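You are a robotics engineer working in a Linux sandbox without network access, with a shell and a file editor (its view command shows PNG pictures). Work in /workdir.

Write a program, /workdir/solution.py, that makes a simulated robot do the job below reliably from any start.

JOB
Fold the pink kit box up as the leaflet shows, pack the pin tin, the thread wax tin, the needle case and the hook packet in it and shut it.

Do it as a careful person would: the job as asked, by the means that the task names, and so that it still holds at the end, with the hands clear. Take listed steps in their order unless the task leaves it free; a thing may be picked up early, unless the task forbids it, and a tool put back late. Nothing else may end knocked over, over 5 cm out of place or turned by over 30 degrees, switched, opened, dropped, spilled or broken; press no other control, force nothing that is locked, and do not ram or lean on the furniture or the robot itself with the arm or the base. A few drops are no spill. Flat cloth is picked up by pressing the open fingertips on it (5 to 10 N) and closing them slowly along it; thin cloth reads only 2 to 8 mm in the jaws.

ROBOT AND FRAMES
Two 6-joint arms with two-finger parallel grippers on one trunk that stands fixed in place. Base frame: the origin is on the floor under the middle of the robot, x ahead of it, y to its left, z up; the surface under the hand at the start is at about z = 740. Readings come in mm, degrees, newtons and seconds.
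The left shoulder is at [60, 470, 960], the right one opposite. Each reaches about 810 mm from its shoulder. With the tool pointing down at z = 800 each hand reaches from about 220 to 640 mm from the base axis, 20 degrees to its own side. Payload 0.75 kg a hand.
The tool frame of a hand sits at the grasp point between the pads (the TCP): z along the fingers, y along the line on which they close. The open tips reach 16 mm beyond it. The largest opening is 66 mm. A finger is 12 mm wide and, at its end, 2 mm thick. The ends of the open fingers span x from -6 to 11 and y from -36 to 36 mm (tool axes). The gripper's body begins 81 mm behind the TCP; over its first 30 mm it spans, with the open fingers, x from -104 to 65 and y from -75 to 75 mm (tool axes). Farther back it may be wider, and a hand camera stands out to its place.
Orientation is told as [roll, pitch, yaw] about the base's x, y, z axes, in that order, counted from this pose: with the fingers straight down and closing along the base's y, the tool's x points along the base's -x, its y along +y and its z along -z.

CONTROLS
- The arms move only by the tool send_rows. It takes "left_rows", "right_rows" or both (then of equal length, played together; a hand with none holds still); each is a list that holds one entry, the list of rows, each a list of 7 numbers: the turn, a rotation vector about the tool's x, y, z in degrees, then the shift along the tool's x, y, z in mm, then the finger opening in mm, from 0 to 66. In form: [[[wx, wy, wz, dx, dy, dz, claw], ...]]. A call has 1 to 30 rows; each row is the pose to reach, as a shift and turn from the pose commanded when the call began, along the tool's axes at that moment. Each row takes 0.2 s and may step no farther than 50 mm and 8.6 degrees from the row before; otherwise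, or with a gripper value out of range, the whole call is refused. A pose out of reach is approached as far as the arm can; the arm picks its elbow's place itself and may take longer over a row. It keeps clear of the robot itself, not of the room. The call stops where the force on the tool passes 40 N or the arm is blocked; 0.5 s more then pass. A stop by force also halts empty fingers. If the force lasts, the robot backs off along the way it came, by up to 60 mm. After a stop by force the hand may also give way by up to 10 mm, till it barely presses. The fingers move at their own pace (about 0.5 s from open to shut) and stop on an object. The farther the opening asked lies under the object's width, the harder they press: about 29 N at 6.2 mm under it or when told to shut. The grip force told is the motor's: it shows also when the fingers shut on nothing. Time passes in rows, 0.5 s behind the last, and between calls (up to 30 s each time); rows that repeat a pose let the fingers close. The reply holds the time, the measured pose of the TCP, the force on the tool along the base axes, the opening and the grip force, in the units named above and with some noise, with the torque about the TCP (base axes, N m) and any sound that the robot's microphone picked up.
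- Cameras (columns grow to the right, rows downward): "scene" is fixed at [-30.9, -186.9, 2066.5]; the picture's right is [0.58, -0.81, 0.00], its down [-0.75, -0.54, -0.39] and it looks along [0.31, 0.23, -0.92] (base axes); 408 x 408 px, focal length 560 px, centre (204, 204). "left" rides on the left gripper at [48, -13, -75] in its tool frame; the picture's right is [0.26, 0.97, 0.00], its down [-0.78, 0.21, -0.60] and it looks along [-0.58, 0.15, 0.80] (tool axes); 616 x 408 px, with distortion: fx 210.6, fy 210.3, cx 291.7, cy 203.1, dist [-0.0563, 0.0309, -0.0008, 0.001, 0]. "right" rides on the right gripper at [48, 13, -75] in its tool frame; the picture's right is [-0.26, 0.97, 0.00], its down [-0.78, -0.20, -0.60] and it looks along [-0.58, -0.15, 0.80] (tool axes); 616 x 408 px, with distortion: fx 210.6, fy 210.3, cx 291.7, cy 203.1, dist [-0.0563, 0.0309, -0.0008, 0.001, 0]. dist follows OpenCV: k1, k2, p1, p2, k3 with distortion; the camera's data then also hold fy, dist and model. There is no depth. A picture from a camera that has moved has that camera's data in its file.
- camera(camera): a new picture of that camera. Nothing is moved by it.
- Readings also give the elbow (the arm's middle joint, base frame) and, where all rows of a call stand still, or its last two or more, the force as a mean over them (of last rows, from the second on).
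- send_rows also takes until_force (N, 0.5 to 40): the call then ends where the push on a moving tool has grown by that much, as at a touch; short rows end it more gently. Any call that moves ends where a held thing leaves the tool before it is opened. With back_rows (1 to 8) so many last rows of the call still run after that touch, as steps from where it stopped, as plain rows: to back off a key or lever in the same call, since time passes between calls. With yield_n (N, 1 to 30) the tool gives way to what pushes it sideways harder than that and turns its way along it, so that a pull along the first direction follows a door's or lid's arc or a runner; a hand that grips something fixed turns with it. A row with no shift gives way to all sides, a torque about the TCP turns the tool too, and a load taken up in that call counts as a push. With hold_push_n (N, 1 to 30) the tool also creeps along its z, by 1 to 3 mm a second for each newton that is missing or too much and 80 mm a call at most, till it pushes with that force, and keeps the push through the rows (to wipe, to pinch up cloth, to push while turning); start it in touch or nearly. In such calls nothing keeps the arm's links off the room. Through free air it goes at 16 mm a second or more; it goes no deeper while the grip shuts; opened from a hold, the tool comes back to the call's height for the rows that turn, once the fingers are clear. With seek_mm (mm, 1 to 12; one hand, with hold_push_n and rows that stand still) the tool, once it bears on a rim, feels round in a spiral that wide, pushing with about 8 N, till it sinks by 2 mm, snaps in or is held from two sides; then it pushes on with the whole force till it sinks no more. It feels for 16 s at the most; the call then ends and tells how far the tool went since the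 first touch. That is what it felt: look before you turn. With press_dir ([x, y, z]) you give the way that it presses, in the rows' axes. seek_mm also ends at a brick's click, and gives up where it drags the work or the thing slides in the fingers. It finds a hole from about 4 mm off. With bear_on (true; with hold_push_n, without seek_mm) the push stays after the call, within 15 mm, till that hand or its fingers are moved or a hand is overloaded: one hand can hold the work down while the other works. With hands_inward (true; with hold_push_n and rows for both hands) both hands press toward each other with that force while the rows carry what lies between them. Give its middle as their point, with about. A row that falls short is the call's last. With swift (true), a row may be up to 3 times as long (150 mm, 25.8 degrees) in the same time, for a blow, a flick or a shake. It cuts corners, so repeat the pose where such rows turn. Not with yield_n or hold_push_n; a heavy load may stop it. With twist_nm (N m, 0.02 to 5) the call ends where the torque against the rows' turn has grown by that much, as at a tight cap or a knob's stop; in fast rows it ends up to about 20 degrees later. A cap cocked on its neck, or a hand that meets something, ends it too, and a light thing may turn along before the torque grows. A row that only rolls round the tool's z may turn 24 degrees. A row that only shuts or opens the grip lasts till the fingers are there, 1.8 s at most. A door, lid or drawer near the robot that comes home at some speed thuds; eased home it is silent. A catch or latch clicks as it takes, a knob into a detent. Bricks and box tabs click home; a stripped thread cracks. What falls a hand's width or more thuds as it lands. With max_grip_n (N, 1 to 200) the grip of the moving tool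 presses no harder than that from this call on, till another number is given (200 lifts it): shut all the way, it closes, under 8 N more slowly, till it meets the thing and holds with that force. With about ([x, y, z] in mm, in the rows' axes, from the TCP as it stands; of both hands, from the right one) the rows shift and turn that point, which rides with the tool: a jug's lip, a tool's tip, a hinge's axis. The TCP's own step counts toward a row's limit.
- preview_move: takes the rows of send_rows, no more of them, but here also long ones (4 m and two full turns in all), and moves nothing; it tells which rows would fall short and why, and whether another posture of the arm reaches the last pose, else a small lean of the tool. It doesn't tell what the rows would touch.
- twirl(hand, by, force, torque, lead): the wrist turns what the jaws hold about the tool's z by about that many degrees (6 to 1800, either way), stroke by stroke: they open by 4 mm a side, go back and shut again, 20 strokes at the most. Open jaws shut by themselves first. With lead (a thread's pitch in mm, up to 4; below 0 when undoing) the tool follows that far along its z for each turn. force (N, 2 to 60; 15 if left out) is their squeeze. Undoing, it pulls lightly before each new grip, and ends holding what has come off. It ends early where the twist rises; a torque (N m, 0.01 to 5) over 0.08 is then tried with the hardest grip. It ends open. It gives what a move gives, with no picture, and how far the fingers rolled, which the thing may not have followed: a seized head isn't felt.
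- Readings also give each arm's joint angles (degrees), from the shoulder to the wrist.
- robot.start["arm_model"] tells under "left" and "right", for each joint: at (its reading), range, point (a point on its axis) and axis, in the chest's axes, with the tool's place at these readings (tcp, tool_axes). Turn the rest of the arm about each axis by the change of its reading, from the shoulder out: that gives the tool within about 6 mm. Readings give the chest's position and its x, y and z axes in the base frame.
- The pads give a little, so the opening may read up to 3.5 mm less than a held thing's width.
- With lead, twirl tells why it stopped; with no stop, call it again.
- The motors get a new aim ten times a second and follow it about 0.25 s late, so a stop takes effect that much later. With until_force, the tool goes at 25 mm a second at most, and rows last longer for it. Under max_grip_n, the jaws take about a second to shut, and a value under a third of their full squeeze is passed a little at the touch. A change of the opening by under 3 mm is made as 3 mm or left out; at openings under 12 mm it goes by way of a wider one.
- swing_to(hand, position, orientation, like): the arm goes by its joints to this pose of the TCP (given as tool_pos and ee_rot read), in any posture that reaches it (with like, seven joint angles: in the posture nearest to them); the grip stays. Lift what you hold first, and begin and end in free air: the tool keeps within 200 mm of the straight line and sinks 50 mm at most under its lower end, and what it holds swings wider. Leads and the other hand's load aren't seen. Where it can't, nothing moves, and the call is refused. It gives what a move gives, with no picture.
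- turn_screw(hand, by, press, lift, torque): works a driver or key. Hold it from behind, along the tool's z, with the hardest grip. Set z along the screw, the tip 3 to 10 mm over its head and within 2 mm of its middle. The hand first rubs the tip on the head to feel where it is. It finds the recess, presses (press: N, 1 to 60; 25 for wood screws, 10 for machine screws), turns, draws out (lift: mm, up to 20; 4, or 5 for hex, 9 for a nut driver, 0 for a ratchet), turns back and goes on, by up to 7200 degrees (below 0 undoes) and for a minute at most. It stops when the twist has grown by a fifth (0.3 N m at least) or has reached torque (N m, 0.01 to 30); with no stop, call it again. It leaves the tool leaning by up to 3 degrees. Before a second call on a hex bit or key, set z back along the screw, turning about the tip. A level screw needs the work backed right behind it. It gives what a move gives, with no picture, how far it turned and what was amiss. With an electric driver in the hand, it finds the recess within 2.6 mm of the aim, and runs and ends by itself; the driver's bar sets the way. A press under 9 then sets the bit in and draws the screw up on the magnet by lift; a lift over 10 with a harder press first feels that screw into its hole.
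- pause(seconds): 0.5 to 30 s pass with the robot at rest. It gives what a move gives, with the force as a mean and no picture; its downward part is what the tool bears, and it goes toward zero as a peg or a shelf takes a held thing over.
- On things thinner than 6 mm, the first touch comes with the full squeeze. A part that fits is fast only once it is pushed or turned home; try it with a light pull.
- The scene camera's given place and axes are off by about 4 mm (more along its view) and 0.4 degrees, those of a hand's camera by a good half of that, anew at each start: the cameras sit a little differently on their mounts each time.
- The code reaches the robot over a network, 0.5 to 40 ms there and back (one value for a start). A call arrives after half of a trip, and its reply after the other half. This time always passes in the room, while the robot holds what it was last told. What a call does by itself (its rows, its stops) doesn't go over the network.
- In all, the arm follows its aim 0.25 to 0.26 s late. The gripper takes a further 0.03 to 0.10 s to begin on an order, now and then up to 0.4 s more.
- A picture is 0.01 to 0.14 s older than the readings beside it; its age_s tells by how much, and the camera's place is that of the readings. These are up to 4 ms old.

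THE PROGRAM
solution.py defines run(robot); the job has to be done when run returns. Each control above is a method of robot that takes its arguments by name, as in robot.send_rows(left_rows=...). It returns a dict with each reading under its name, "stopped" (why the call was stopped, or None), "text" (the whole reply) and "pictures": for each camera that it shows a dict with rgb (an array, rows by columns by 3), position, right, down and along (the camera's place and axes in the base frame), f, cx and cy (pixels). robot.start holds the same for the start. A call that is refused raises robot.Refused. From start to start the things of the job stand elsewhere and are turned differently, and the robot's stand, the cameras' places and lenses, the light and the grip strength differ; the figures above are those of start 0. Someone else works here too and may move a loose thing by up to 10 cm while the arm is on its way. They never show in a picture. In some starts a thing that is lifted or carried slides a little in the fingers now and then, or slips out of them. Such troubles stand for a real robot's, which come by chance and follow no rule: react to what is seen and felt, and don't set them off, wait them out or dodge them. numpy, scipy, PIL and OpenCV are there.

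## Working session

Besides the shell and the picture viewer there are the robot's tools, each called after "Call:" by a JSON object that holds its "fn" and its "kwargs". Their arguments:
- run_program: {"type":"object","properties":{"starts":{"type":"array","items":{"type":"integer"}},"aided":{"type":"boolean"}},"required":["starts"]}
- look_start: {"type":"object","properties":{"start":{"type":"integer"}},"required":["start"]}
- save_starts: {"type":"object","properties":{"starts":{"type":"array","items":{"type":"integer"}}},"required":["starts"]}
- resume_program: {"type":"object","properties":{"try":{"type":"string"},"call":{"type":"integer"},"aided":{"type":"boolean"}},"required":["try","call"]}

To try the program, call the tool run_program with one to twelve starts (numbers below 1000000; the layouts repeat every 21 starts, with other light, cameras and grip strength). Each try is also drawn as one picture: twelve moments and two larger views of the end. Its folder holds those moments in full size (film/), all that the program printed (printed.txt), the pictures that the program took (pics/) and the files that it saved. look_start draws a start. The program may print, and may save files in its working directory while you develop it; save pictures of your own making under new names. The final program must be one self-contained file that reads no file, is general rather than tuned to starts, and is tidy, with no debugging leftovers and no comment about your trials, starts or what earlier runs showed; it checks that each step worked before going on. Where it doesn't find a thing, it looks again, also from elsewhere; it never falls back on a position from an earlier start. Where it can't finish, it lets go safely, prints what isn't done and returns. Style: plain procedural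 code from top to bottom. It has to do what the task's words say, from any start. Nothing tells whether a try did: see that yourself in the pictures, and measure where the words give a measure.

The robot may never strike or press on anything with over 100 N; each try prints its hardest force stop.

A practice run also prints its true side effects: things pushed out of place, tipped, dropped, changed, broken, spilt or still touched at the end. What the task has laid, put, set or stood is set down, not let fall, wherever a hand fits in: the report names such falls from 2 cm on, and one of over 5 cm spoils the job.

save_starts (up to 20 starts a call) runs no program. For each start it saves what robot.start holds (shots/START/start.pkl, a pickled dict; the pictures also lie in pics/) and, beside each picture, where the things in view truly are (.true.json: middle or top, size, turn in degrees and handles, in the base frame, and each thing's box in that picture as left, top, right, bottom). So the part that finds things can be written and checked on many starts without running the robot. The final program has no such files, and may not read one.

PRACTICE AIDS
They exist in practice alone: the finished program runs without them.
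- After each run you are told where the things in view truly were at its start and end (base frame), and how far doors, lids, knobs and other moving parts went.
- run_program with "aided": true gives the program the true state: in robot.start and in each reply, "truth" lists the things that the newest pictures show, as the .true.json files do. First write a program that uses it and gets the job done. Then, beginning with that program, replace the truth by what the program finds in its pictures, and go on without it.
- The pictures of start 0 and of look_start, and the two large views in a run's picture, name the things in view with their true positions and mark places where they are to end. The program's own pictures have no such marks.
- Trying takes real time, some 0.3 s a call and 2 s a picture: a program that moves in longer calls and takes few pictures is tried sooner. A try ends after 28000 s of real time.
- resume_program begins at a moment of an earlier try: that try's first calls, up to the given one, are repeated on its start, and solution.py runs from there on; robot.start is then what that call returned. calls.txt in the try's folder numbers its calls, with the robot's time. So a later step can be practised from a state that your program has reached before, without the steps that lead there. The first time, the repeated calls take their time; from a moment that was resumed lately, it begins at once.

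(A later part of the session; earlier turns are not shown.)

```bash
cd /workdir && cat src/e_steps.py
```

```text
# ---------------------------------------------------------------- the sides and the ears

BACK_EARS = [("back ear", -1), ("back ear", 1)]
EAR_BENDS = {"front ear": FULL_BEND, "back ear": 153.0}


def fan(way, turns):
    return [(abs(deg) / 5, (rot_z(deg) @ vec(*way, 0))[:2]) for deg in turns]


def side_grips(s):
    return [(cost + abs(y) / 20, ("side", s), (s * 124, y), way)
            for y in (0, -40, 40) for cost, way in fan((-s, 0), (0, -20, 20, -35, 35))]


def plan_side(name):
    s = name[1]
    return best(plan_lift(Edge(name, name, (s * 144.4, y), 136.6), FULL_BEND, presses((0, y), (-s * 40, y), (-s * 70, y)))
                for y in (0, -40, 40))


def fold_side(name, plan):
    get_ready(plan, vec(4 * name[1], 0, -18))
    lift_edge(plan, FULL_BEND, 6)
    tell(plan.hand, "bent")
    dwell(5)
    ease_off(plan, FULL_BEND)
    look(plan.hand)


def ear_shapes(name, start, end, n):
    return [creases({PANELS[name][0]: 88, name: bend}) for bend in np.linspace(start, end, n)]


def plan_ear(name):
    s, end = name[1], PANELS[name][2][1]
    grips = [(cost, (s * 124, end * 104), way) for cost, way in fan((-s, 0), (0, -15, 15, -30, 30))]
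    far = [(0, 150), (0, 230), (0, 275)] if name[0] == "front ear" else [(0, 230), (0, 275), (0, -150), (0, -90)]
    return plan_pinch(name, grips, ear_shapes(name, angle(name), EAR_BENDS[name[0]], 4), presses(*far))


def fold_ear(name, plan):
    """Pinch an ear and turn it far in, from where it springs back to about square."""
    hand, bend, rest = plan.hand, EAR_BENDS[name[0]], KEPT_SHARE * EAR_BENDS[name[0]]
    get_ready(plan)
    take_hold(hand, name, plan.choice)
    there, back = ear_shapes(name, angle(name), bend, 20), ear_shapes(name, bend, rest, 9)
    stroke(hand, *(pinching(shape, name, *plan.choice, 0) for shape in there), step=20, degrees=8.2)
    tell(hand, "twisted")
    dwell(4)
    expect(name, rest, 8)
    stroke(hand, *(pinching(shape, name, *plan.choice, 0) for shape in back + [creases()]), step=20, degrees=8.2)
    box_was_touched()
    let_go(hand)
    look(hand)


# ---------------------------------------------------------------- the front
# Either crease of the wall top may give first, so only their sum, the roll, is steered.

FRONT_EDGE = Edge("rim", "inner", (0, -170.9), 189.0)
INWARD = vec(0, 1, 0)
FIRST_ROLL, SET_ROLL = 68.0, 108.0
LOCKED, SPRUNG = (90, 180, 3, 0.47), (53, 110, 4, 0.28)


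def rolled(front, roll):
    """Crease angles with the front wall so far up and its top rolled so far over."""
    share = np.interp(angle("rim") - angle("inner"), [-20, 20], [0.1, 0.9])
    rim = np.interp(roll, [0, 100, 150, 180], [0, 100 * share, 5 + 100 * share, 90])
    return creases({"front": front, "rim": rim, "inner": roll - rim})


def roll_now():
    return angle("rim") + angle("inner")


def expect_front(front, roll, spread, rim_share):
    """The roll is known better than how the wall top's two creases share it."""
    expect("front", front, spread)
    pair = SLOT["creases"][[INDEX["rim"], INDEX["inner"]]]
    reset(pair, [roll * rim_share, roll * (1 - rim_share)], spread)
    state["cov"][np.ix_(pair, pair)] += 100 * np.array([[1, -1], [-1, 1]])
    box_was_touched()


def on_inner_wall(front, roll, y, clear=0):
    point, F = panel_point(rolled(front, roll), "inner", (0, y))
    return point - F[:, 2] * (CARD / 2 + clear)


def raising(front, roll, lean, finger):
    """A fingertip behind the half raised inner wall pushes the front wall up."""
    R = turn([lean, 0, 0]) @ tool_axes(-UP, -finger * INWARD)
    push = panel_point(rolled(front, roll), "inner", (0, 0))[1][:, 2] * np.interp(front, [15, 45], [3.5, 2.5])
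    return Pose(on_inner_wall(front, roll, -155) - R @ fingertip(finger, LIFT_CLAW), R, LIFT_CLAW, push)


def plan_front_lift():
    stages = [(0, FIRST_ROLL), (35, FIRST_ROLL), (70, FIRST_ROLL)]
    options = [(abs(lean - 25) / 4, (FRONT_EDGE, lean, finger),
                [carrying(FRONT_EDGE, 0, PRISE_LEAN, finger, 0)] + [raising(*stage, lean, finger) for stage in stages])
               for lean in (20, 25) for finger in (-1, 1)]
    return plan_stroke(options, [creases()] + [rolled(*stage) for stage in stages], ["front", "rim", "inner"],
                       presses((0, 0), (0, 20), (-50, 10), (50, 10), (0, 35)))


def lift_front(plan):
    get_ready(plan, vec(0, -4, -18))
    lift_edge(plan, FIRST_ROLL - 12, 6)
    stroke(plan.hand, *(raising(front, FIRST_ROLL, *plan.choice[1:]) for front in np.linspace(10, 72, 10)))
    tell(plan.hand, "up"); dwell(3); tell(plan.hand, "held")
    way = [slack(raising(*(k * vec(72, FIRST_ROLL)), *plan.choice[1:])) for k in np.linspace(1, KEPT_SHARE - 0.1, 5)]
    stroke(plan.hand, *way, withdrawn(way[-1], 40), step=20)
    expect_front(43, 27, 5, 0.25)
    tell(plan.hand, "free")
    look(plan.hand)


def top_bends(n):
    return [rolled(np.interp(k, [0, 0.3], [angle("front"), 35]), roll_now() + (SET_ROLL - roll_now()) * k)
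            for k in np.linspace(0, 1, n)]


def plan_top_bend():
    grips = [(cost + abs(x) / 10, (x, -146), way) for x in (0, -35, 35) for cost, way in fan((0, 1), (0, -15, 15, -30, 30, -42, 42))]
    return plan_pinch("inner", grips, top_bends(4))


def bend_top(plan):
    """Pinch the inner wall and turn it in, with the foot of the front wall pressed on the mat."""
    let_up()
    park(other(plan.hand))
    take_hold(plan.hand, "inner", plan.choice)
    poses = [pinching(shape, "inner", *plan.choice, 0) for shape in top_bends(12)]
    stroke(plan.hand, *(pose._replace(force=-UP * min(4, 2 * k)) for k, pose in enumerate(poses)), step=20, degrees=7)
    tell(plan.hand, "twisted"); dwell(4); peek(plan.hand); tell(plan.hand, "held")
    stroke(plan.hand, *(pinching(rolled(38, roll), "inner", *plan.choice, 0)
                        for roll in np.linspace(SET_ROLL, KEPT_SHARE * SET_ROLL, 7)[1:]), step=20, degrees=8.2)
    expect_front(37, 60, 4, 0.15)
    let_go(plan.hand)
    tell(plan.hand, "free")
    look(plan.hand)


def spanning(tip, other_tip, along, finger, force):
    """The pose with one fingertip at a point and the other at another, pointing as near as may be along a way."""
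    across, claw = unit(tip - other_tip), np.linalg.norm(tip - other_tip)
    R = tool_axes(along - across * (across @ along), finger * across)
    return Pose(tip - R @ fingertip(finger, claw), R, claw, force)


def rolling(s, finger, steps):
    """One fingertip rolls the inner wall down. The other first presses side s upright, so that its ear fits
    under the wall top, and then goes round the corner to close the roll against the front wall."""
    keys = np.array([
        # front, roll, the tip's gap, the other tip from it (bearing, distance, rise), lean, push down and on the side
        (angle("front"), roll_now(), 12, 17, 62, -15, 24, 0, 0),
        (angle("front"), roll_now(), 1, 17, 62, -15, 24, 0, 0),
        (62, 66, 1, 17, 61, -22, 14, 1, 0),
        (78, 86, 1, 17, 61, -23, 8, 2, 0),
        (82, 90, 1, 14, 47, -21, 6, 2, 1.5),
        (92, 100, 1, 10, 46, -14, 4, 3, 1.5),
        (92, 125, 1, 10, 46, -3, 0, 4, 1.5),
        (91, 150, 1, 10, 46, 0, -5, 5, 1.5),
        (90, 148, 1, -15, 62, -2, 0, 4, 0),
        (90, 148, 1, -50, 62, -10, 12, 4, 0),
        (90, 148, 0, -90, 32, -15, 25, 4, 0),
        (90, 152, 0, -90, 22, -10.3, 25, 4, 0)])
    keys[:7, :2] = np.maximum(keys[:7, :2], keys[0, :2])
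    poses = []
    for k in np.arange(steps * (len(keys) - 1) + 1) / steps:
        front, roll, gap, bearing, reach, rise, lean, down, inward = (np.interp(k, range(len(keys)), key) for key in keys.T)
        tip = on_inner_wall(front, roll, -152, gap) + vec(s * 52, 0, 0)
        poses.append(spanning(tip, tip + (rot_z(bearing) @ vec(reach, 0, rise)) * [s, 1, 1], turn([lean, 0, 0]) @ -UP,
                              finger, vec(-s * inward, 0, -down)))
    return poses, [rolled(*key[:2]) for key in keys]


def squeezing(s, finger, lean):
    """The double wall between the pads. Tipping them inward makes the inner pad draw the inner wall down."""
    R = turn([lean, 0, 0]) @ tool_axes(-UP, finger * INWARD)
    width = np.interp(lean, [-20, 0, 25], [19, 9.5, 19])
    return Pose(vec(s * 52, -73, 30) - R @ fingertip(-finger, width), R, 0, -UP * np.interp(lean, [15, 25], [8, 3]))


def plan_roll(s):
    name = "side", -s
    upright = creases({name: 90.5})
    holds = [(cost + abs(y - 15) / 20, ((-s * 122, y), way, flip), [pinching(upright, name, (-s * 122, y), way, flip, 24)])
             for y in (15, -10, 25) for cost, way in fan((s, 0), (0, -15, 15, -30, 30, -42, 42)) for flip in (-1, 1)]
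    options = [(0, (s, finger), rolling(s, finger, 1)[0]) for finger in (-1, 1)]
    return plan_stroke(options, rolling(s, 1, 1)[1], NAMES, lambda hand: holds, [name])


RIDGE, RIDGE_END = vec(0, -69.5, 54), vec(85, 70, 55, 40)
ROLLED = {"front": 90, "rim": 58, "inner": 122, **{(name, s): 90 for name in ("side", "front ear") for s in (-1, 1)}}


def ridge_presses(xs):
    """Ways to set shut fingertips across the ridge of the double wall, at some places along it."""
    for x, across, along, flip in product(xs, (0, 10, 20, 30, 40, -10, -20), (0, 12, 24, 36), (-1, 1)):
        R = turn([-across, 0, 0]) @ turn([0, np.copysign(along, x), 0]) @ tool_axes(-UP, vec(flip, 0, 0))
        pose = Pose(RIDGE + vec(x, 0, 0) - R @ TIP, R, 0)
        yield abs(across) / 3 + along / 12, pose, [pose._replace(force=-28 * UP)]


def plan_beside(hand, options, busy, shapes):
    """The best option for one hand while the other has a pose."""
    rest, plans = hand_balls(other(hand), *busy[:3]), []
    for plan in rate(hand, options, [(card_tree([shape]), FREE) for shape in shapes], 500):
        room = min(plan.room, 0.7 * gap_between(plan.balls, rest))
        plans.append(plan._replace(worth=plan.worth - plan.room + room, room=room))
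    return best(plans)


def plan_lock():
    s = -1 if lid_to_the_right() else 1
    plan = plan_roll(s)
    if plan is not None:
        press = plan_beside(other(plan.hand), ridge_presses(-s * RIDGE_END), from_box(squeezing(*plan.choice, 0)), [creases(ROLLED)])
        return plan._replace(room=min(plan.room, room_of(press)))


def hold_side(plan):
    """Pinch a side wall, set it upright and hold the box down by it."""
    holder, side = other(plan.hand), ("side", -plan.choice[0])
    let_up()
    park(plan.hand)
    take_hold(holder, side, plan.hold)
    stroke(holder, pinching(creases({side: 90.5}), side, *plan.hold, 0)._replace(force=-5 * UP))
    expect(side, 90.5, 2)
    box_was_touched()
    look(holder)


def roll_top_over(hand, s, finger):
    """Stand the front wall up and roll its top over the ears; the hand ends pinching the double wall."""
    poses, holder = rolling(s, finger, 3)[0], other(hand)
    stroke(hand, raised(poses[0], 8), poses[0])
    for k in range(1, len(poses), 3):
        stroke(hand, *poses[k:k + 3], step=6)
        tell(hand, f"key {k // 3 + 1}", finger)
    stroke(hand, squeezing(s, finger, 25))
    set_claw(hand, 0)
    tell(hand, "shut", finger)
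    stroke(hand, *(squeezing(s, finger, lean) for lean in (18, 12, 6, 0)), degrees=3)
    tell(hand, "upright", finger)
    if not 6 < state["reply"][hand + "_gripper_width"] < 15:
        raise Mishap("the wall top did not close over the ears")
    for name, value in ROLLED.items():
        expect(name, value, 1.5)
    set_claw(holder, 24)
    clear = slack(aimed_pose(holder))
    move(holder, withdrawn(clear._replace(p=clear.p - box_pose()[1] @ INWARD * 10), 20), withdrawn(clear, 60), step=7)
    park(holder)


def rock_inward(hand, finger, force):
    """Tip a pinch on the double wall about its inner fingertip, which draws the inner wall down."""
    upright, B = hand_pose(hand)._replace(claw=0, force=-force * UP), box_pose()[1]
    pivot = upright.p + upright.R @ fingertip(finger, 9)
    for lean in (-6, -12, -18, -24):
        R, width = B @ turn([lean, 0, 0]) @ B.T @ upright.R, (rot_z(lean) @ vec(9, 28, 0))[0]
        move(hand, upright._replace(p=pivot + UP * lean / 8 - R @ fingertip(finger, width), R=R), degrees=2)
        tell(hand, f"lean {lean}", finger)
    return upright


def seat_inner_wall(hand, s, finger):
    """While the other hand presses on the wall top, rock the pinch until the tabs click home."""
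    presser, B = other(hand), box_pose()[1]
    plan = chosen(plan_beside(presser, ridge_presses(-s * RIDGE_END), hand_pose(hand), [creases()]))
    land_on_wall(presser, plan.choice, vec(0, -2, -16))
    for press in (21, 23, 25):
        upright = rock_inward(hand, finger, 6)
        move(presser, hand_pose(presser)._replace(claw=0, force=B @ vec(0, -3, -(10 if state["clicks"] else press))))
        tell(presser, "pressed")
        set_claw(hand, state["reply"][hand + "_gripper_width"] - 1.5)
        move(hand, upright._replace(claw=7.5), degrees=2)
        tell(hand, "upright", finger)
        if state["clicks"]:
            break
        set_claw(hand, 0)
    move(hand, slack(aimed_pose(hand)))
    let_go(hand)
    state["hold", presser] = plan.choice
    let_up()


def lock_front(plan):
    hand, goal, state["clicks"] = plan.hand, box_place(), 0
    hold_side(plan)
    travel(hand, from_box(raised(rolling(*plan.choice, 1)[0][0], 45)))
    look(hand)
    try:
        roll_top_over(hand, *plan.choice)
        slide_pinched(hand, to_box(hand_pose(hand))._replace(claw=0, force=-UP), goal)
        seat_inner_wall(hand, *plan.choice)
    finally:
        expect_front(*(LOCKED if state["clicks"] else SPRUNG))
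    look(hand)
    examine(72, *BACK_EARS)


def plan_firming():
    tree = card_tree([creases()])
    return best(plan for hand in HANDS for plan in rate(hand, ridge_presses(vec(0, -20, 20)), [(tree, FREE)], 1))


def firm_front(plan):
    """Press the inner wall right down in its slots, from where each pinch on the wall lifts it a little."""
    park(other(plan.hand))
    land_on_wall(plan.hand, plan.choice, -12 * UP)
    for press in (20, 24, 28):
        move(plan.hand, aimed_pose(plan.hand)._replace(force=-press * UP))
        tell(plan.hand, f"pressed {press}")
    state["hold", plan.hand] = plan.choice
    state["pressed"].add("front")
    let_up()


# ---------------------------------------------------------------- the back wall, the wings and the flap

TIPPED, TILTED = 99.0, 40.0
WIDE_FAN = 0, -15, 15, -30, 30, -45, 45, -55, 55
LID_FOLDS = {"flap": 120.0, ("wing", -1): 162.0, ("wing", 1): 162.0}


def wall_grips():
    """Grips (cost, wall, spot, way) on the tray's three standing walls."""
    return ([(cost / 2, ("side", s), (s * 112, y), way) for s in (-1, 1) for y in (-25, 0, 25) for cost, way in fan((-s, 0), WIDE_FAN)]
            + front_grips())


def front_grips():
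    return [(4 + cost / 2, "front", (x, -88), way) for x in (-55, -30, 0, 30, 55) for cost, way in fan((0, 1), WIDE_FAN)]


def tip_tray(plan, start, end):
    """Tells by how much the hand ends above its aim."""
    name, grip = plan.choice
    stroke(plan.hand, *(pinching(creases({"back": bend}), name, *grip, 0)._replace(force=-UP * np.interp(bend, [60, 90], [0, 3]))
                        for bend in np.linspace(start, end, 2 + int(abs(end - start) / 7.5))), step=30, degrees=8.2)
    tell(plan.hand, f"tilt {end}")
    return height_over_aim(plan.hand)


def tray_tilt():
    return angle("back") * (state["base"] == "back")


def plan_tipping(grips, end):
    """A grip on one of the tray's walls by which to tip it about the back crease to an end angle."""
    shapes, options = [creases({"back": bend}) for bend in np.linspace(tray_tilt(), end, 4)], {}
    base, state["base"] = state["base"], "back"
    for (cost, name, spot, way), flip in product(grips, (-1, 1)):
        options.setdefault(name, []).append(
            (cost, (name, (spot, way, flip)), [pinching(shape, name, spot, way, flip, 20) for shape in shapes]))
    plan = best(plan_stroke(options[name], shapes, wall_parts(name)) for name in options)
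    state["base"] = base
    return plan


def take_tray(plan):
    let_up()
    park(other(plan.hand))
    take_hold(plan.hand, *plan.choice)
    box_was_touched()


def raise_back(plan):
    """Tip the tray over onto the lid, which the mat keeps flat; the lid's weight then keeps the tray tilted."""
    take_tray(plan)
    tilt, state["base"] = tray_tilt(), "back"
    for end in (50, 62, 74, 86):
        if tip_tray(plan, tilt, end) > 6:
            set_tray_down(plan, end)
            for name in BACK_EARS:
                expect(name, 70, 3)
            raise Mishap("the back wall jams on an ear")
        tilt = end
    tip_tray(plan, tilt, TIPPED)
    dwell(5)
    expect("back", TILTED, 8)
    tip_tray(plan, TIPPED, TILTED + 3)
    box_was_touched()
    let_go(plan.hand)
    park()
    look("scene")


def set_tray_down(plan, tilt):
    tip_tray(plan, tilt, 0)
    state["base"] = "floor"
    expect("back", angle("back"), 6)
    box_was_touched()
    let_go(plan.hand)


def lower_tray(plan):
    """Set the tray down on its floor, which lifts the lid."""
    take_tray(plan)
    set_tray_down(plan, angle("back"))
    park()
    look("scene")


def plan_lid_fold(name):
    if name == "flap":
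        edges = [(Edge(name, name, (x, 292.2), 176), [(x, 170), (x, 140)]) for x in (0, -40, 40)]
    else:
        edges = [(Edge(name, name, (name[1] * 132.2, y), 122), [(0, y), (-name[1] * 40, y), (-name[1] * 65, y)]) for y in (195, 180, 215)]
    return best(plan_lift(edge, LID_FOLDS[name], presses(*spots)) for edge, spots in edges)


def fold_on_lid(name, plan):
    """Fold a wing or the flap far over the lid. A wing springs back to beyond square, the flap to short of it."""
    get_ready(plan, vec(*(4 * np.array(PANELS[name][2])), -18))
    lift_edge(plan, LID_FOLDS[name], 7 if name == "flap" else 6)
    tell(plan.hand, "bent"); dwell(5); peek(plan.hand); tell(plan.hand, "held")
    ease_off(plan, LID_FOLDS[name])
    look(plan.hand)
```

```bash
cd /workdir && cat src/c_motion.py
```

```text
# ---------------------------------------------------------------- moving
# The joints are springs with friction: each is led by its friction's width in the way it is going,
# and aimed beyond its place by as much as makes the fingertips push with the force that is wanted.

FRICTION = vec(0.12, 0.88, 0.38, 0.2, 0.27, 0.2)
STIFFNESS = vec(145, 210, 320, 35, 80, 8)
Pose = namedtuple("Pose", "p R claw force", defaults=(np.zeros(3),))


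def begin(robot):
    state.clear()
    state["robot"], state["reply"], state["clicks"], state["inset"], state["pressed"] = robot, robot.start, 0, 0, set()
    for hand in HANDS:
        restart_command(hand)
        state["claw", hand] = float(np.clip(robot.start[hand + "_gripper_width"], 0, 66))
    begin_estimate(robot.start)


def read_joints(hand):
    return inverse(hand, *read_pose(state["reply"], hand))


def restart_command(hand):
    state["command", hand] = read_pose(state["reply"], hand)
    state["aim", hand], state["force", hand] = read_joints(hand), np.zeros(3)
    state["lead", hand], state["bias", hand], state["hold", hand] = np.zeros(6), np.zeros(6), None
    state["strained", hand] = False


def hand_pose(hand):
    """Where the hand truly is."""
    return Pose(*true_from_read(hand, *read_pose(state["reply"], hand)), state["reply"][hand + "_gripper_width"])


def aimed_pose(hand):
    """Where the hand was last sent."""
    return Pose(*true_from_read(hand, *forward(hand, state["aim", hand])), state["claw", hand], state["force", hand])


def height_over_aim(hand):
    return hand_pose(hand).p[2] - aimed_pose(hand).p[2]


def joints_for(hand, pose):
    """The joint readings at which the hand truly has this pose."""
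    q = inverse(hand, pose.p, pose.R)
    return q - joint_error(hand, q - joint_error(hand, q, state["mean"]), state["mean"])


def give(hand, q, force):
    """By how many degrees each joint gives while the fingertips push with this force."""
    if not force.any():
        return np.zeros(6)
    tips = [p + R @ TIP for p, R in (forward(hand, q + step) for step in np.vstack([np.zeros(6), np.eye(6) / 100]))]
    return np.degrees(np.degrees((tips[1:] - tips[0]) @ force / 10) / STIFFNESS)


def between(a, b, step, degrees):
    """Evenly spaced poses from a (left out) to b."""
    swing = rotvec(a.R.T @ b.R)
    n = int(np.ceil(max(1e-6, np.linalg.norm(b.p - a.p) / step, np.linalg.norm(swing) / degrees,
                        np.linalg.norm(b.force - a.force) / 4)))
    return [Pose(a.p + (b.p - a.p) * k, a.R @ turn(swing * k), a.claw + (b.claw - a.claw) * k,
                 a.force + (b.force - a.force) * k) for k in np.arange(1, n + 1) / n]


def send(tracks, **options):
    """Play tracks of (joint readings, opening, force) for one hand or both."""
    rows = {hand: [Pose(*state["command", hand], state["claw", hand])] for hand in tracks}
    last = {hand: state["aim", hand] + give(hand, state["aim", hand], state["force", hand]) for hand in tracks}
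    for k in range(max(map(len, tracks.values()))):
        steps = {}
        for hand, track in tracks.items():
            q, claw, force = track[min(k, len(track) - 1)]
            state["aim", hand], state["claw", hand], state["force", hand] = q, float(np.clip(claw, 0, 66)), force
            state["strained", hand] |= force.any()
            q = q + give(hand, q, force)
            state["lead", hand], last[hand] = np.clip(state["lead", hand] + 12 * (q - last[hand]), -FRICTION, FRICTION), q
            target = Pose(*forward(hand, q + state["lead", hand] - state["bias", hand]), state["claw", hand])
            steps[hand] = between(rows[hand][-1], target, 48, 8.4)
        for hand, poses in steps.items():
            rows[hand] += poses + poses[-1:] * (max(map(len, steps.values())) - len(poses))
    for hand in tracks:
        reset(SLOT[hand, "play"], 0, PLAY)
    play({hand: rows[hand][1:] for hand in tracks}, options)


def play(rows, options):
    """Send rows of read poses; card that merely slides out from between open fingers does not end the move."""
    while any(rows.values()):
        arguments, done = {}, 30
        for hand in rows:
            (p, R), part = state["command", hand], rows[hand][:done]
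            arguments[hand + "_rows"] = [[np.r_[rotvec(R.T @ row.R), (row.p - p) @ R, np.clip(row.claw, 0, 66)].tolist()
                                          for row in part]]
            state["command", hand] = part[-1][:2]
        reply = state["reply"] = state["robot"].send_rows(**arguments, **options)
        state["clicks"] += "".join(re.findall(r"heard.*", reply["text"])).count("click")
        slid = re.search(r"row (\d+).*left the tool", reply["stopped"] or "")
        short = re.search(r"out of reach.*?row (\d+)", reply["text"])
        if slid and len(rows) == 1 and part[int(slid[1]) - 1].claw > 3:
            done = int(slid[1])
            state["command", hand] = read_pose(reply, hand)
            rows[hand][done:done] = between(Pose(*state["command", hand], part[done - 1].claw), part[done - 1], 48, 8.4)
        elif reply["stopped"] or short:
            for hand in {*rows, *re.findall(r"(left|right) hand", reply["stopped"] or "")}:
                restart_command(hand)
                state["strained", hand] = True
                if not reply["stopped"]:
                    state["command", hand] = rows[hand][int(short[1]) - 1][:2]
            raise Mishap(reply["stopped"] or "the arm fell short")
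        rows = {hand: rows[hand][done:] for hand in rows}


def renew_command(hand):
    """Rows count from the arm's last command, which may creep under strain: state it anew, in free air."""
    p, R = state["command", hand]
    orientation = Rotation.from_matrix(R @ np.diag([-1.0, 1.0, -1.0])).as_euler("xyz", degrees=True)
    drift = read_pose(state["reply"], hand)
    with suppress(state["robot"].Refused):
        state["reply"] = state["robot"].swing_to(hand=hand, position=p.tolist(), orientation=orientation.tolist(),
                                                 like=state["reply"][hand + "_joint angles"])
        state["strained", hand] = False
    say("drift", hand, read_pose(state["reply"], hand)[0] - drift[0], state["strained", hand]) if state["strained", hand] or np.linalg.norm(read_pose(state["reply"], hand)[0] - drift[0]) > 2.5 else None


def line_track(hand, poses, step, degrees=4):
    last, track = aimed_pose(hand), []
    for pose in poses:
        track += [(joints_for(hand, at), at.claw, at.force) for at in between(last, pose, step, degrees)]
        last = pose
    return track


def move(hand, *poses, step=10, degrees=4, **options):
    """Move along straight lines."""
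    send({hand: line_track(hand, poses, step, degrees)}, **options)


def glide(hand, *poses):
    """Move along straight lines through free air, and learn by how much the arm ends off its aim."""
    move(hand, *poses)
    state["bias", hand] += 0.8 * (read_joints(hand) - state["aim", hand])


def joint_path(hand, poses):
    """Poses along a way that is straight in the joints between the given ones."""
    path = []
    for a, b in zip(poses, poses[1:]):
        q0, q1 = inverse(hand, a.p, a.R), inverse(hand, b.p, b.R)
        rough = [forward(hand, q0 + (q1 - q0) * k / 6) for k in range(7)]
        n = 1 + int(sum(max(np.linalg.norm(v[0] - u[0]) / 30, np.linalg.norm(rotvec(u[1].T @ v[1])) / 7)
                        for u, v in zip(rough, rough[1:])))
        path += [Pose(*forward(hand, q0 + (q1 - q0) * k), a.claw + (b.claw - a.claw) * k) for k in np.arange(1, n + 1) / n]
    return path


def swing(hand, *poses):
    """Move through free air, ending gently."""
    path = joint_path(hand, [aimed_pose(hand), *poses])
    path[-1:] = between(([aimed_pose(hand)] + path)[-2], path[-1], 10, 3)
    send({hand: [(joints_for(hand, pose), pose.claw, pose.force) for pose in path]})
    state["bias", hand] += 0.5 * (read_joints(hand) - state["aim", hand])


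def set_claw(hand, claw, limit=200):
    send({hand: [(state["aim", hand], claw, state["force", hand])] * 2}, max_grip_n=limit)


def take_view(camera):
    return make_view(camera, state["robot"].camera(camera=camera)["pictures"][camera], state["reply"])


def look(camera):
    """Take a picture and bring the estimate up to date with it."""
    view = take_view(camera)
    view["fit"] = best_fit(view)
    if view["fit"].share < 0.62:
        raise Mishap("the box does not look as expected")
    adopt(view["fit"])
    return view


# ---------------------------------------------------------------- finding room

PLATFORM_EDGE, PLATFORM_TOP = 183.0, 835.0
LEAFLET_FOOT, LEAFLET_FACE, LEAFLET_HALF = vec(615, 0, TABLE), vec(-0.84, 0, 0.545), 240.0


def other(hand):
    return HANDS[hand == "left"]


def leaning(spin, lean, toward):
    """Tool axes: the fingers down, turned by spin, then tipped by lean so that they point toward a heading."""
    return turn(rot_z(toward) @ vec(0, -lean, 0)) @ rot_z(spin) @ np.diag([-1.0, 1.0, -1.0])


def parked(hand):
    return Pose(vec(270, 370 * SIDE[hand], 1010), leaning(0, 0, 0), 66)


def room_from_platform(balls):
    c, r = balls
    return (np.hypot(np.maximum(c[:, 0] - PLATFORM_EDGE, 0), np.maximum(c[:, 2] - PLATFORM_TOP, 0)) - r).min()


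def room_around(hand, pose, balls):
    """Clearance from the leaflet, of all but the fingers from the table, and from the robot's platform,
    which the arm also avoids with its command."""
    (c, r), room = balls, room_from_platform(balls)
    if room < 50 + 3 * np.linalg.norm(pose.force):
        q = joints_for(hand, pose)
        room = min(room, room_from_platform(hand_balls(hand, *forward(hand, q + give(hand, q, pose.force)), pose.claw)))
    leaflet = np.maximum((c - LEAFLET_FOOT) @ LEAFLET_FACE, abs(c[:, 1]) - LEAFLET_HALF) - r
    return min(room, leaflet.min(), (c[:, 2] - r)[FINGERS:].min() - TABLE)


def card_tree(shapes, without=()):
    """A search tree over the raised card at some sets of crease angles, and over the things around it."""
    b, B = box_pose()
    cloud = np.vstack([card_cloud(angles, [name for name in without if name in INDEX]) for angles in shapes])
    things = [thing_cloud(name) for name in state["things"] if name not in without]
    return cKDTree(np.vstack([cloud[cloud[:, 2] > 6] @ B.T + b, -100 * UP, *things]))


def room_from_card(balls, tree, first=0):
    return (tree.query(balls[0][first:])[0] - balls[1][first:]).min()


def free_way(hand, pose):
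    """The most direct way to a pose on which a hand has room, if there is one."""
    start, tree = aimed_pose(hand)._replace(force=np.zeros(3)), card_tree([creases()])
    rest = hand_balls(other(hand), *hand_pose(other(hand))[:3])

    def room(at):
        balls = hand_balls(hand, *at[:3])
        low = (balls[0][:, 2] - balls[1]).min() - TABLE
        return min(room_around(hand, at, balls), gap_between(balls, rest) - 8, room_from_card(balls, tree), low,
                   4 * joint_margin(hand, at.p, at.R) + 25)

    def via(at, rise, out):
        return at._replace(p=at.p + UP * rise + unit((shoulder(hand) - at.p) * [1, 1, 0]) * out)

    ways = [[pose]] + [[via(start, *shift), via(pose, *shift), pose] for shift in (
        (40, 0), (80, 0), (50, 60), (120, 30), (110, 110), (200, 60))]
    ways += [[via(start, *shift), parked(hand), via(pose, *shift), pose] for shift in ((60, 20), (150, 40))]
    enough, widest = min(18, room(start) - 1, room(pose) - 1), (-np.inf, None)
    for way in ways:
        widest = max(widest, (min(map(room, joint_path(hand, [start, *way]))), way), key=lambda entry: entry[0])
        if widest[0] >= enough:
            break
    return widest[1] if widest[0] >= min(enough, 0) else None


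def travel(hand, pose):
    """Bring a hand through free air to a pose."""
    if state["strained", hand]:
        renew_command(hand)
    way = free_way(hand, pose)
    if way is None:
        raise Mishap(f"the {hand} hand finds no free way")
    swing(hand, *way)


def park(*hands):
    away = [hand for hand in hands or HANDS if np.linalg.norm(aimed_pose(hand).p - parked(hand).p) > 15]
    if len(away) == 2 and free_way(away[0], parked(away[0])) is None:
        away.reverse()
    for hand in away:
        travel(hand, parked(hand))
```

```bash
cd /workdir && cat src/d_strokes.py
```

```text
# ---------------------------------------------------------------- strokes
# A stroke's poses are made in the box frame, so that they follow each new look at the box.

ELASTIC_BEND = 16.0
FULL_BEND = 142.0
KEPT_SHARE = 0.58
CREASE_MOMENT = 1.2
DOUBLE_WALL = 6.7
FREE = cKDTree([-1000 * UP])
Plan = namedtuple("Plan", "worth room hand choice hold balls")


def from_box(pose, place=None):
    b, B = place or box_pose()
    return Pose(b + B @ pose.p, B @ pose.R, pose.claw, B @ pose.force)


def to_box(pose):
    b, B = box_pose()
    return Pose((pose.p - b) @ B, B.T @ pose.R, pose.claw, pose.force @ B)


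def stroke(hand, *poses, **options):
    move(hand, *map(from_box, poses), **options)


def raised(pose, rise):
    return pose._replace(p=pose.p + UP * rise, force=np.zeros(3))


def withdrawn(pose, way):
    return pose._replace(p=pose.p - pose.R[:, 2] * way, force=np.zeros(3))


def tip_at(point, R, finger, claw, force=np.zeros(3)):
    """The pose with a fingertip over a point and its lowest corner at that point's height."""
    p = point - R @ fingertip(finger, claw)
    p[2] = point[2] - (finger_edges(finger, claw) @ R[2]).min()
    return Pose(p, R, claw, force)


def pinching(angles, name, spot, way, flip, claw):
    """The pose with the fingers on both faces of a panel, pointing along a way of the blank, their tips at a spot."""
    point, F = panel_point(angles, name, spot)
    R = F @ tool_axes(vec(*way, 0), flip * UP)
    return Pose(point + F[:, 2] * DOUBLE_WALL / 2 * (name == "front") - R @ TIP, R, claw)


def rate(hand, options, obstacles, count):
    """The best of some options (cost, choice, poses) for one hand; each pose has its trees for body and fingers."""
    plans = []
    for cost, choice, poses in options:
        poses = [from_box(pose) for pose in poses]
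        room, filled = min(25, 2 * min(joint_margin(hand, pose.p, pose.R) for pose in poses) + 6), []
        if room > -10 and len(poses) > 1 and abs(np.diff([inverse(hand, pose.p, pose.R) for pose in poses], axis=0)).max() > 130:
            continue
        for pose, (body, fingers) in zip(poses, obstacles):
            if room > -10:
                filled.append(hand_balls(hand, *pose[:3]))
                room = min(room, room_around(hand, pose, filled[-1]) + 5, room_from_card(filled[-1], body, FINGERS) + 5,
                           2 * room_from_card(filled[-1], fingers) + 12)
        if room > -10:
            plans.append(Plan(room - cost, room, hand, choice, None, tuple(map(np.concatenate, zip(*filled)))))
    return sorted(plans, key=lambda plan: -plan.worth)[:count]


def presses(*spots):
    """Ways to press shut fingertips on spots of the flat card, the first spots and the upright ways first."""
    def options(hand):
        (b, B), held = box_pose(), state["hold", hand]
        heading = np.degrees(np.arctan2(*((b - shoulder(hand)) @ B)[1::-1]))
        if held is not None and cdist(spots, [(held.p + held.R @ TIP)[:2]]).min() < 1:
            yield -8, held, [held]
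        for k, spot in enumerate(spots):
            for lean, toward in [(0, 0)] + list(product((15, 25, 35, 45), (-60, -30, 0, 30, 60))):
                for spin in range(0, 360, 45):
                    pose = tip_at(vec(*spot, CARD), leaning(spin, lean, heading + toward), 0, 0)
                    yield k + lean / 15, pose, [pose._replace(force=-18 * UP)]

    return options


def plan_stroke(options, shapes, touched, holds=None, held=()):
    """Choose a hand and an option, and for the other hand one of its ways to hold the box."""
    obstacles = [(card_tree([shape]), card_tree([shape], touched)) for shape in shapes]
    swept, plans = [(card_tree([creases(), *shapes]), card_tree([creases(), *shapes], held))], []
    for hand in HANDS:
        works = rate(hand, options, obstacles, 16)
        if holds is None:
            plans += works
        elif works:
            for work, hold in product(works, rate(other(hand), holds(other(hand)), swept, 150)):
                room = min(work.room, hold.room, 0.7 * gap_between(work.balls, hold.balls))
                cost = work.room - work.worth + hold.room - hold.worth
                plans.append(work._replace(worth=room - cost, room=room, hold=hold.choice))
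    return best(plans)


def best(plans):
    return max(filter(None, plans), key=lambda plan: plan.worth, default=None)


def hold_down(hand, pose, force=-12 * UP):
    """Press shut fingertips on the flat card."""
    travel(hand, from_box(raised(pose, 60)))
    look(hand)
    stroke(hand, raised(pose, 8), pose._replace(force=-5 * UP))
    move(hand, hand_pose(hand)._replace(claw=0, force=box_pose()[1] @ force))
    state["hold", hand] = pose


def land_on_wall(hand, pose, force):
    """Set the fingertips on the narrow top of the double wall, and press on it."""
    travel(hand, from_box(withdrawn(raised(pose, 12), 40)))
    look(hand)
    glide(hand, from_box(raised(pose, 12)))
    look(hand)
    stroke(hand, raised(pose, 4), pose._replace(force=-6 * UP), step=4)
    tell(hand, "landed")
    if hand_pose(hand).p[2] < from_box(pose).p[2] - 9:
        raise Mishap("the fingertips missed the wall's top")
    move(hand, hand_pose(hand)._replace(claw=pose.claw, force=box_pose()[1] @ force))


def let_up(*hands):
    for hand in hands or HANDS:
        if state["hold", hand] is not None:
            here, state["hold", hand] = hand_pose(hand)._replace(claw=0), None
            move(hand, here, raised(here, 60), step=15)


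def get_ready(plan, force=-10 * UP):
    """Have the other hand hold the card down as a plan wants it, unless it does so already."""
    if state["hold", other(plan.hand)] is not plan.hold:
        let_up()
        park(plan.hand)
        hold_down(other(plan.hand), plan.hold, force)


def expect(name, value, spread):
    reset(SLOT["creases"][[INDEX[name]]], value, spread)


def box_was_touched():
    loosen(SLOT["box"], [5, 5, 0, 0, 0, 2.5])
    bent = SLOT["creases"][(creases() > 15) | (np.arange(len(NAMES)) == INDEX["lid"]) & (angle("back") > 15)]
    loosen(bent, np.sqrt(np.maximum(4 - state["cov"][bent, bent], 0)))


def room_of(plan):
    return -10 if plan is None else plan.room


def chosen(plan):
    if room_of(plan) < 0:
        raise Mishap("the hands have no room")
    say(plan_line(plan))
    return plan


def dwell(seconds):
    """Keep a crease bent, so that it takes its set."""
    state["reply"] = state["robot"].pause(seconds=seconds)


def examine(y, *names):
    """Look closely at some creases, from above a spot on the box's middle line, if a hand gets there."""
    tree, plans = card_tree([creases()]), []
    for name in names:
        expect(name, angle(name), 8)
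    for hand in HANDS:
        poses = [(abs(spin % 180 - 90) / 10 + abs(lean) / 5, Pose(vec(0, y, 115), leaning(spin, lean, 90), 66))
                 for spin, lean in product((60, 90, 120, 240, 270, 300), (0, -15, 15))]
        plans += rate(hand, [(cost, pose, [pose]) for cost, pose in poses], [(tree, tree)], 1)
    plan = best(plans)
    if room_of(plan) > 5:
        park(other(plan.hand))
        travel(plan.hand, from_box(plan.choice))
        look(plan.hand)


def slack(pose):
    return pose._replace(force=np.zeros(3))


# ---------------------------------------------------------------- lifting a panel off the mat
# One leaning finger of the open hand takes the free edge up: first with its very tip, by friction,
# until the crease has a set, and then from beneath.

LIFT_CLAW, PRISE_LEAN = 56.0, 11.0
Edge = namedtuple("Edge", "crease panel spot width")


def lifted(edge, bend):
    """Crease angles while an edge is lifted: the creases between it and the one that folds give a little."""
    _, hinge, out, _ = PANELS[edge.crease]
    length = (vec(*edge.spot) - hinge) @ out
    changed = {name: angle(name) + ELASTIC_BEND * load(edge, bend) * (vec(*edge.spot) - PANELS[name][1]) @ out / length
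               for name in carried_by(edge.panel)[:-len(carried_by(edge.crease))]}
    return creases({**changed, edge.crease: bend})


def load(edge, bend):
    """The share of its first stiffness with which a crease resists a bend."""
    return np.interp(bend - angle(edge.crease), [0, ELASTIC_BEND, 60], [0, 1, 0.7])


def carrying(edge, bend, lean, finger, under, squeeze=0):
    """The pose in which a finger bears the edge, its tip so far under it and squeezing it toward the crease."""
    shape, out = lifted(edge, bend), vec(*PANELS[edge.crease][2], 0)
    point, F = panel_point(shape, edge.panel, edge.spot)
    R, claw = turn(np.cross(UP, out) * lean) @ tool_axes(-UP, finger * out), np.interp(bend, [100, 125], [LIFT_CLAW, 14])
    chord = (point - panel_point(shape, edge.crease, PANELS[edge.crease][1])[0]) @ np.stack([out, UP], 1)
    lift = load(edge, bend) * CREASE_MOMENT * edge.width / np.linalg.norm(chord)
    force = unit(chord) @ (lift * np.stack([UP, -out]) - squeeze * np.stack([out, UP]))
    corner = point - F[:, 2] * CARD / 2
    if under == 0:
        return tip_at(corner, R, finger, claw, force)
    tip = corner + under * (R[:, 2] if F[:, 2] @ R[:, 2] < 0 else -F @ out)
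    return Pose(tip - R @ fingertip(finger, claw), R, claw, force)


def plan_lift(edge, top, holds):
    bends = (0, 20, 50, 95, top)
    options = [(abs(lean - 25) / 4, (edge, lean, finger),
                [carrying(edge, bend, lean if bend else PRISE_LEAN, finger, 10 * (bend > 0)) for bend in bends])
               for lean in (15, 20, 25) for finger in (-1, 1)]
    return plan_stroke(options, [lifted(edge, bend) for bend in bends],
                       [name for name in NAMES if edge.crease in carried_by(name)], holds)


def gap_under(edge):
    return panel_point(creases(), edge.panel, edge.spot)[0][2] - CARD / 2


def prise_up(hand, edge, finger, squeeze):
    """Slide a fingertip over the mat until the gripper's motor feels the edge, and take that up by friction."""
    out, at = vec(*PANELS[edge.crease][2], 0), carrying(edge, 0, PRISE_LEAN, finger, 0)
    outside = at._replace(p=at.p + 8 * out)
    glide(hand, from_box(raised(outside, 12)))
    stroke(hand, raised(outside, 5), outside._replace(force=-5 * UP), step=6)
    for push in squeeze + vec(2, 3.5, 5):
        stroke(hand, at._replace(p=at.p - 3 * out, force=-4 * UP - push * out), step=3)
        tell(hand, f"push {push}", finger)
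        if state["reply"][hand + "_grip_force"] > squeeze:
            break
    arc = [carrying(edge, bend, PRISE_LEAN, finger, 0, push) for bend in np.linspace(0, 39, 14)]
    stroke(hand, *(pose._replace(p=pose.p - (3 + k / 4) * out) for k, pose in enumerate(arc)), step=5)
    tell(hand, "prised", finger)
    lag = from_box(arc[-2]).p[2] - hand_pose(hand).p[2]
    if lag > 2:
        move(hand, aimed_pose(hand)._replace(p=aimed_pose(hand).p + lag * UP - 2 * box_pose()[1] @ out), step=3)
        tell(hand, "more", finger)
    stroke(hand, *(slack(pose._replace(p=pose.p + 4 * out)) for pose in arc[:5:-3]), raised(outside._replace(p=at.p + 12 * out), 18))


def lift_edge(plan, top, squeeze):
    """Take an edge off the mat and carry it up till its crease is bent to the top angle; the other hand holds."""
    hand, (edge, lean, finger), out = plan.hand, plan.choice, vec(*PANELS[plan.choice[0].crease][2], 0)

    def beside(lean, under):
        at = slack(carrying(edge, angle(edge.crease), lean, finger, under))
        return at._replace(p=at.p + 10 * out)

    travel(hand, from_box(raised(beside(PRISE_LEAN, 0), 25)))
    look(hand)
    for harder in (0, 1, 2):
        if gap_under(edge) < 5.5:
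            prise_up(hand, edge, finger, squeeze + harder)
            box_was_touched()
            expect(edge.crease, 8, 8)
            look(hand)
    if gap_under(edge) < 4:
        raise Mishap("the edge slips off the finger")
    under = min(10, gap_under(edge) - 1)
    stroke(hand, beside(lean, under), *(
        carrying(edge, bend, lean, finger, np.interp(bend, [40, 60], [under, 11]), np.interp(bend, [30, 60], [4, 0]))
        for bend in np.linspace(angle(edge.crease), top, int(top / 7))))
    box_was_touched()


def ease_off(plan, top):
    """Let a carried panel spring back, and draw the hand away."""
    edge, lean, finger = plan.choice
    way = [slack(carrying(edge, bend, lean, finger, 11)) for bend in np.linspace(top, KEPT_SHARE * top - 10, 7)]
    stroke(plan.hand, *way, withdrawn(way[-1], 50), step=20)
    expect(edge.crease, KEPT_SHARE * top, 8)


# ---------------------------------------------------------------- pinching

def plan_pinch(name, grips, shapes, holds=None):
    """Choose among grips (cost, spot, way) on a panel that is to take some shapes."""
    options = [(cost, (spot, way, flip), [pinching(shape, name, spot, way, flip, 20) for shape in shapes])
               for cost, spot, way in grips for flip in (-1, 1)]
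    return plan_stroke(options, shapes, [name, PANELS[name][0]], holds)


def take_hold(hand, name, grip):
    travel(hand, from_box(withdrawn(pinching(creases(), name, *grip, 36), 55)))
    look(hand)
    around = pinching(creases(), name, *grip, 36)
    stroke(hand, withdrawn(around, 40), around)
    set_claw(hand, 0)
    state["pressed"].discard(name)
    if not 0.3 < state["reply"][hand + "_gripper_width"] < 14:
        raise Mishap("the fingers missed the card")


def let_go(hand):
    set_claw(hand, 30)
    move(hand, withdrawn(aimed_pose(hand), 60), step=15)


# ---------------------------------------------------------------- moving the box

def placed(x, y, yaw):
    return vec(x, y, TABLE), rot_z(yaw)


def way_to(goal):
    """Places of the box from where it is to a goal (x, y, yaw)."""
    now = box_place()
    shift = np.r_[goal[:2] - now[:2], wrap(goal[2] - now[2])]
    n = int(max(np.linalg.norm(shift[:2]) / 20, abs(shift[2]) / 5)) + 2
    return [now + shift * k / n for k in range(n + 1)]


def box_is_at(goal):
    return np.linalg.norm(goal[:2] - box_place()[:2]) < 10 and abs(wrap(goal[2] - box_place()[2])) < 3


def along_way(pose, goal):
    """A pose that rides with the box, as it is at the start, the middle and the end of the way to a goal."""
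    way = way_to(goal)
    return [to_box(from_box(pose, placed(*place))) for place in (way[0], way[len(way) // 2], way[-1])]


def clear_of_things(goal):
    """A goal, shifted to the right until the card there keeps off the board and the notions outside the box."""
    goal, card = vec(*goal), card_cloud(creases())
    things = cKDTree(np.vstack([thing_cloud(name)[:, :2] for name in state["things"] if support_at(state["things"][name][0]) != TABLE + CARD] + [(0, 2000)]))
    card = (card[card[:, 2] < 30] @ rot_z(goal[2]).T)[:, :2]
    for _ in range(30):
        goal[1] -= 3 * (things.query(card + goal[:2])[0].min() < 12)
    return goal


def room_for_card(goal):
    """Clearance of the card at a goal from the robot's platform and from the leaflet."""
    b, B = placed(*goal)
    card = card_cloud(creases()) @ B.T + b
    leaflet = np.maximum((card - LEAFLET_FOOT) @ LEAFLET_FACE, abs(card[:, 1]) - LEAFLET_HALF)
    return min(room_from_platform((card, 0)), leaflet.min())


def plan_drag(goal):
    """A press on either end of the flat blank for either hand."""
    ends = [(0, 200), (0, 260)], [(0, -30), (0, -95), (0, -150)]
    tree, plans = card_tree([creases()]), []
    for hand, spots in zip(HANDS, ends[::-1] if lid_to_the_right() else ends):
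        options = [(cost, pose, along_way(pressed, goal)) for cost, pose, (pressed,) in presses(*spots)(hand)]
        plans += rate(hand, options, [(tree, tree)] * 3, 1)
    return plans[0]._replace(room=min(plan.room for plan in plans), hold=plans[1].choice) if len(plans) == 2 else None


def drag_blank(plan, goal):
    """Press the fingertips of both hands on the flat blank and draw it over the mat toward a goal."""
    holds = {"left": plan.choice, "right": plan.hold}
    for hand in HANDS:
        hold_down(hand, holds[hand], -9 * UP)
    way = way_to(goal)
    push = 4 * unit(np.r_[(way[-1] - way[0])[:2], 1e-6]) - 9 * UP
    send({hand: [(joints_for(hand, from_box(holds[hand], placed(*place))), 0, push) for place in way] for hand in HANDS})
    let_up()
    box_is_near(0.8 * way[-1] + 0.2 * way[0], 6 + np.linalg.norm(way[-1] - way[0]) / 6)
    look("right")
    look("left")


def lid_to_the_right():
    return bool(abs(wrap(box_place()[2])) > 90)


def wall_parts(name):
    return ["front", "rim", "inner", ("front ear", -1), ("front ear", 1)] if name == "front" else [name]


def plan_slide(grips, goal):
    plans, trees = [], {name: card_tree([creases()], wall_parts(name)) for name in {grip[1] for grip in grips}}
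    for hand, (cost, name, spot, way), flip in product(HANDS, grips, (-1, 1)):
        poses = along_way(pinching(creases(), name, spot, way, flip, 20), goal)
        plans += rate(hand, [(cost, (name, (spot, way, flip)), poses)], [(trees[name],) * 2] + [(FREE, FREE)] * 2, 1)
    return best(plans)


def slide_pinched(hand, pose, goal):
    move(hand, *(from_box(pose, placed(*place)) for place in way_to(goal)), step=25)
    box_is_near(goal, 6)


def slide_box(plan, goal):
    """Pinch a raised wall and slide the box to a goal."""
    park(other(plan.hand))
    take_hold(plan.hand, *plan.choice)
    slide_pinched(plan.hand, pinching(creases(), plan.choice[0], *plan.choice[1], 0), goal)
    let_go(plan.hand)
    look(plan.hand)
```

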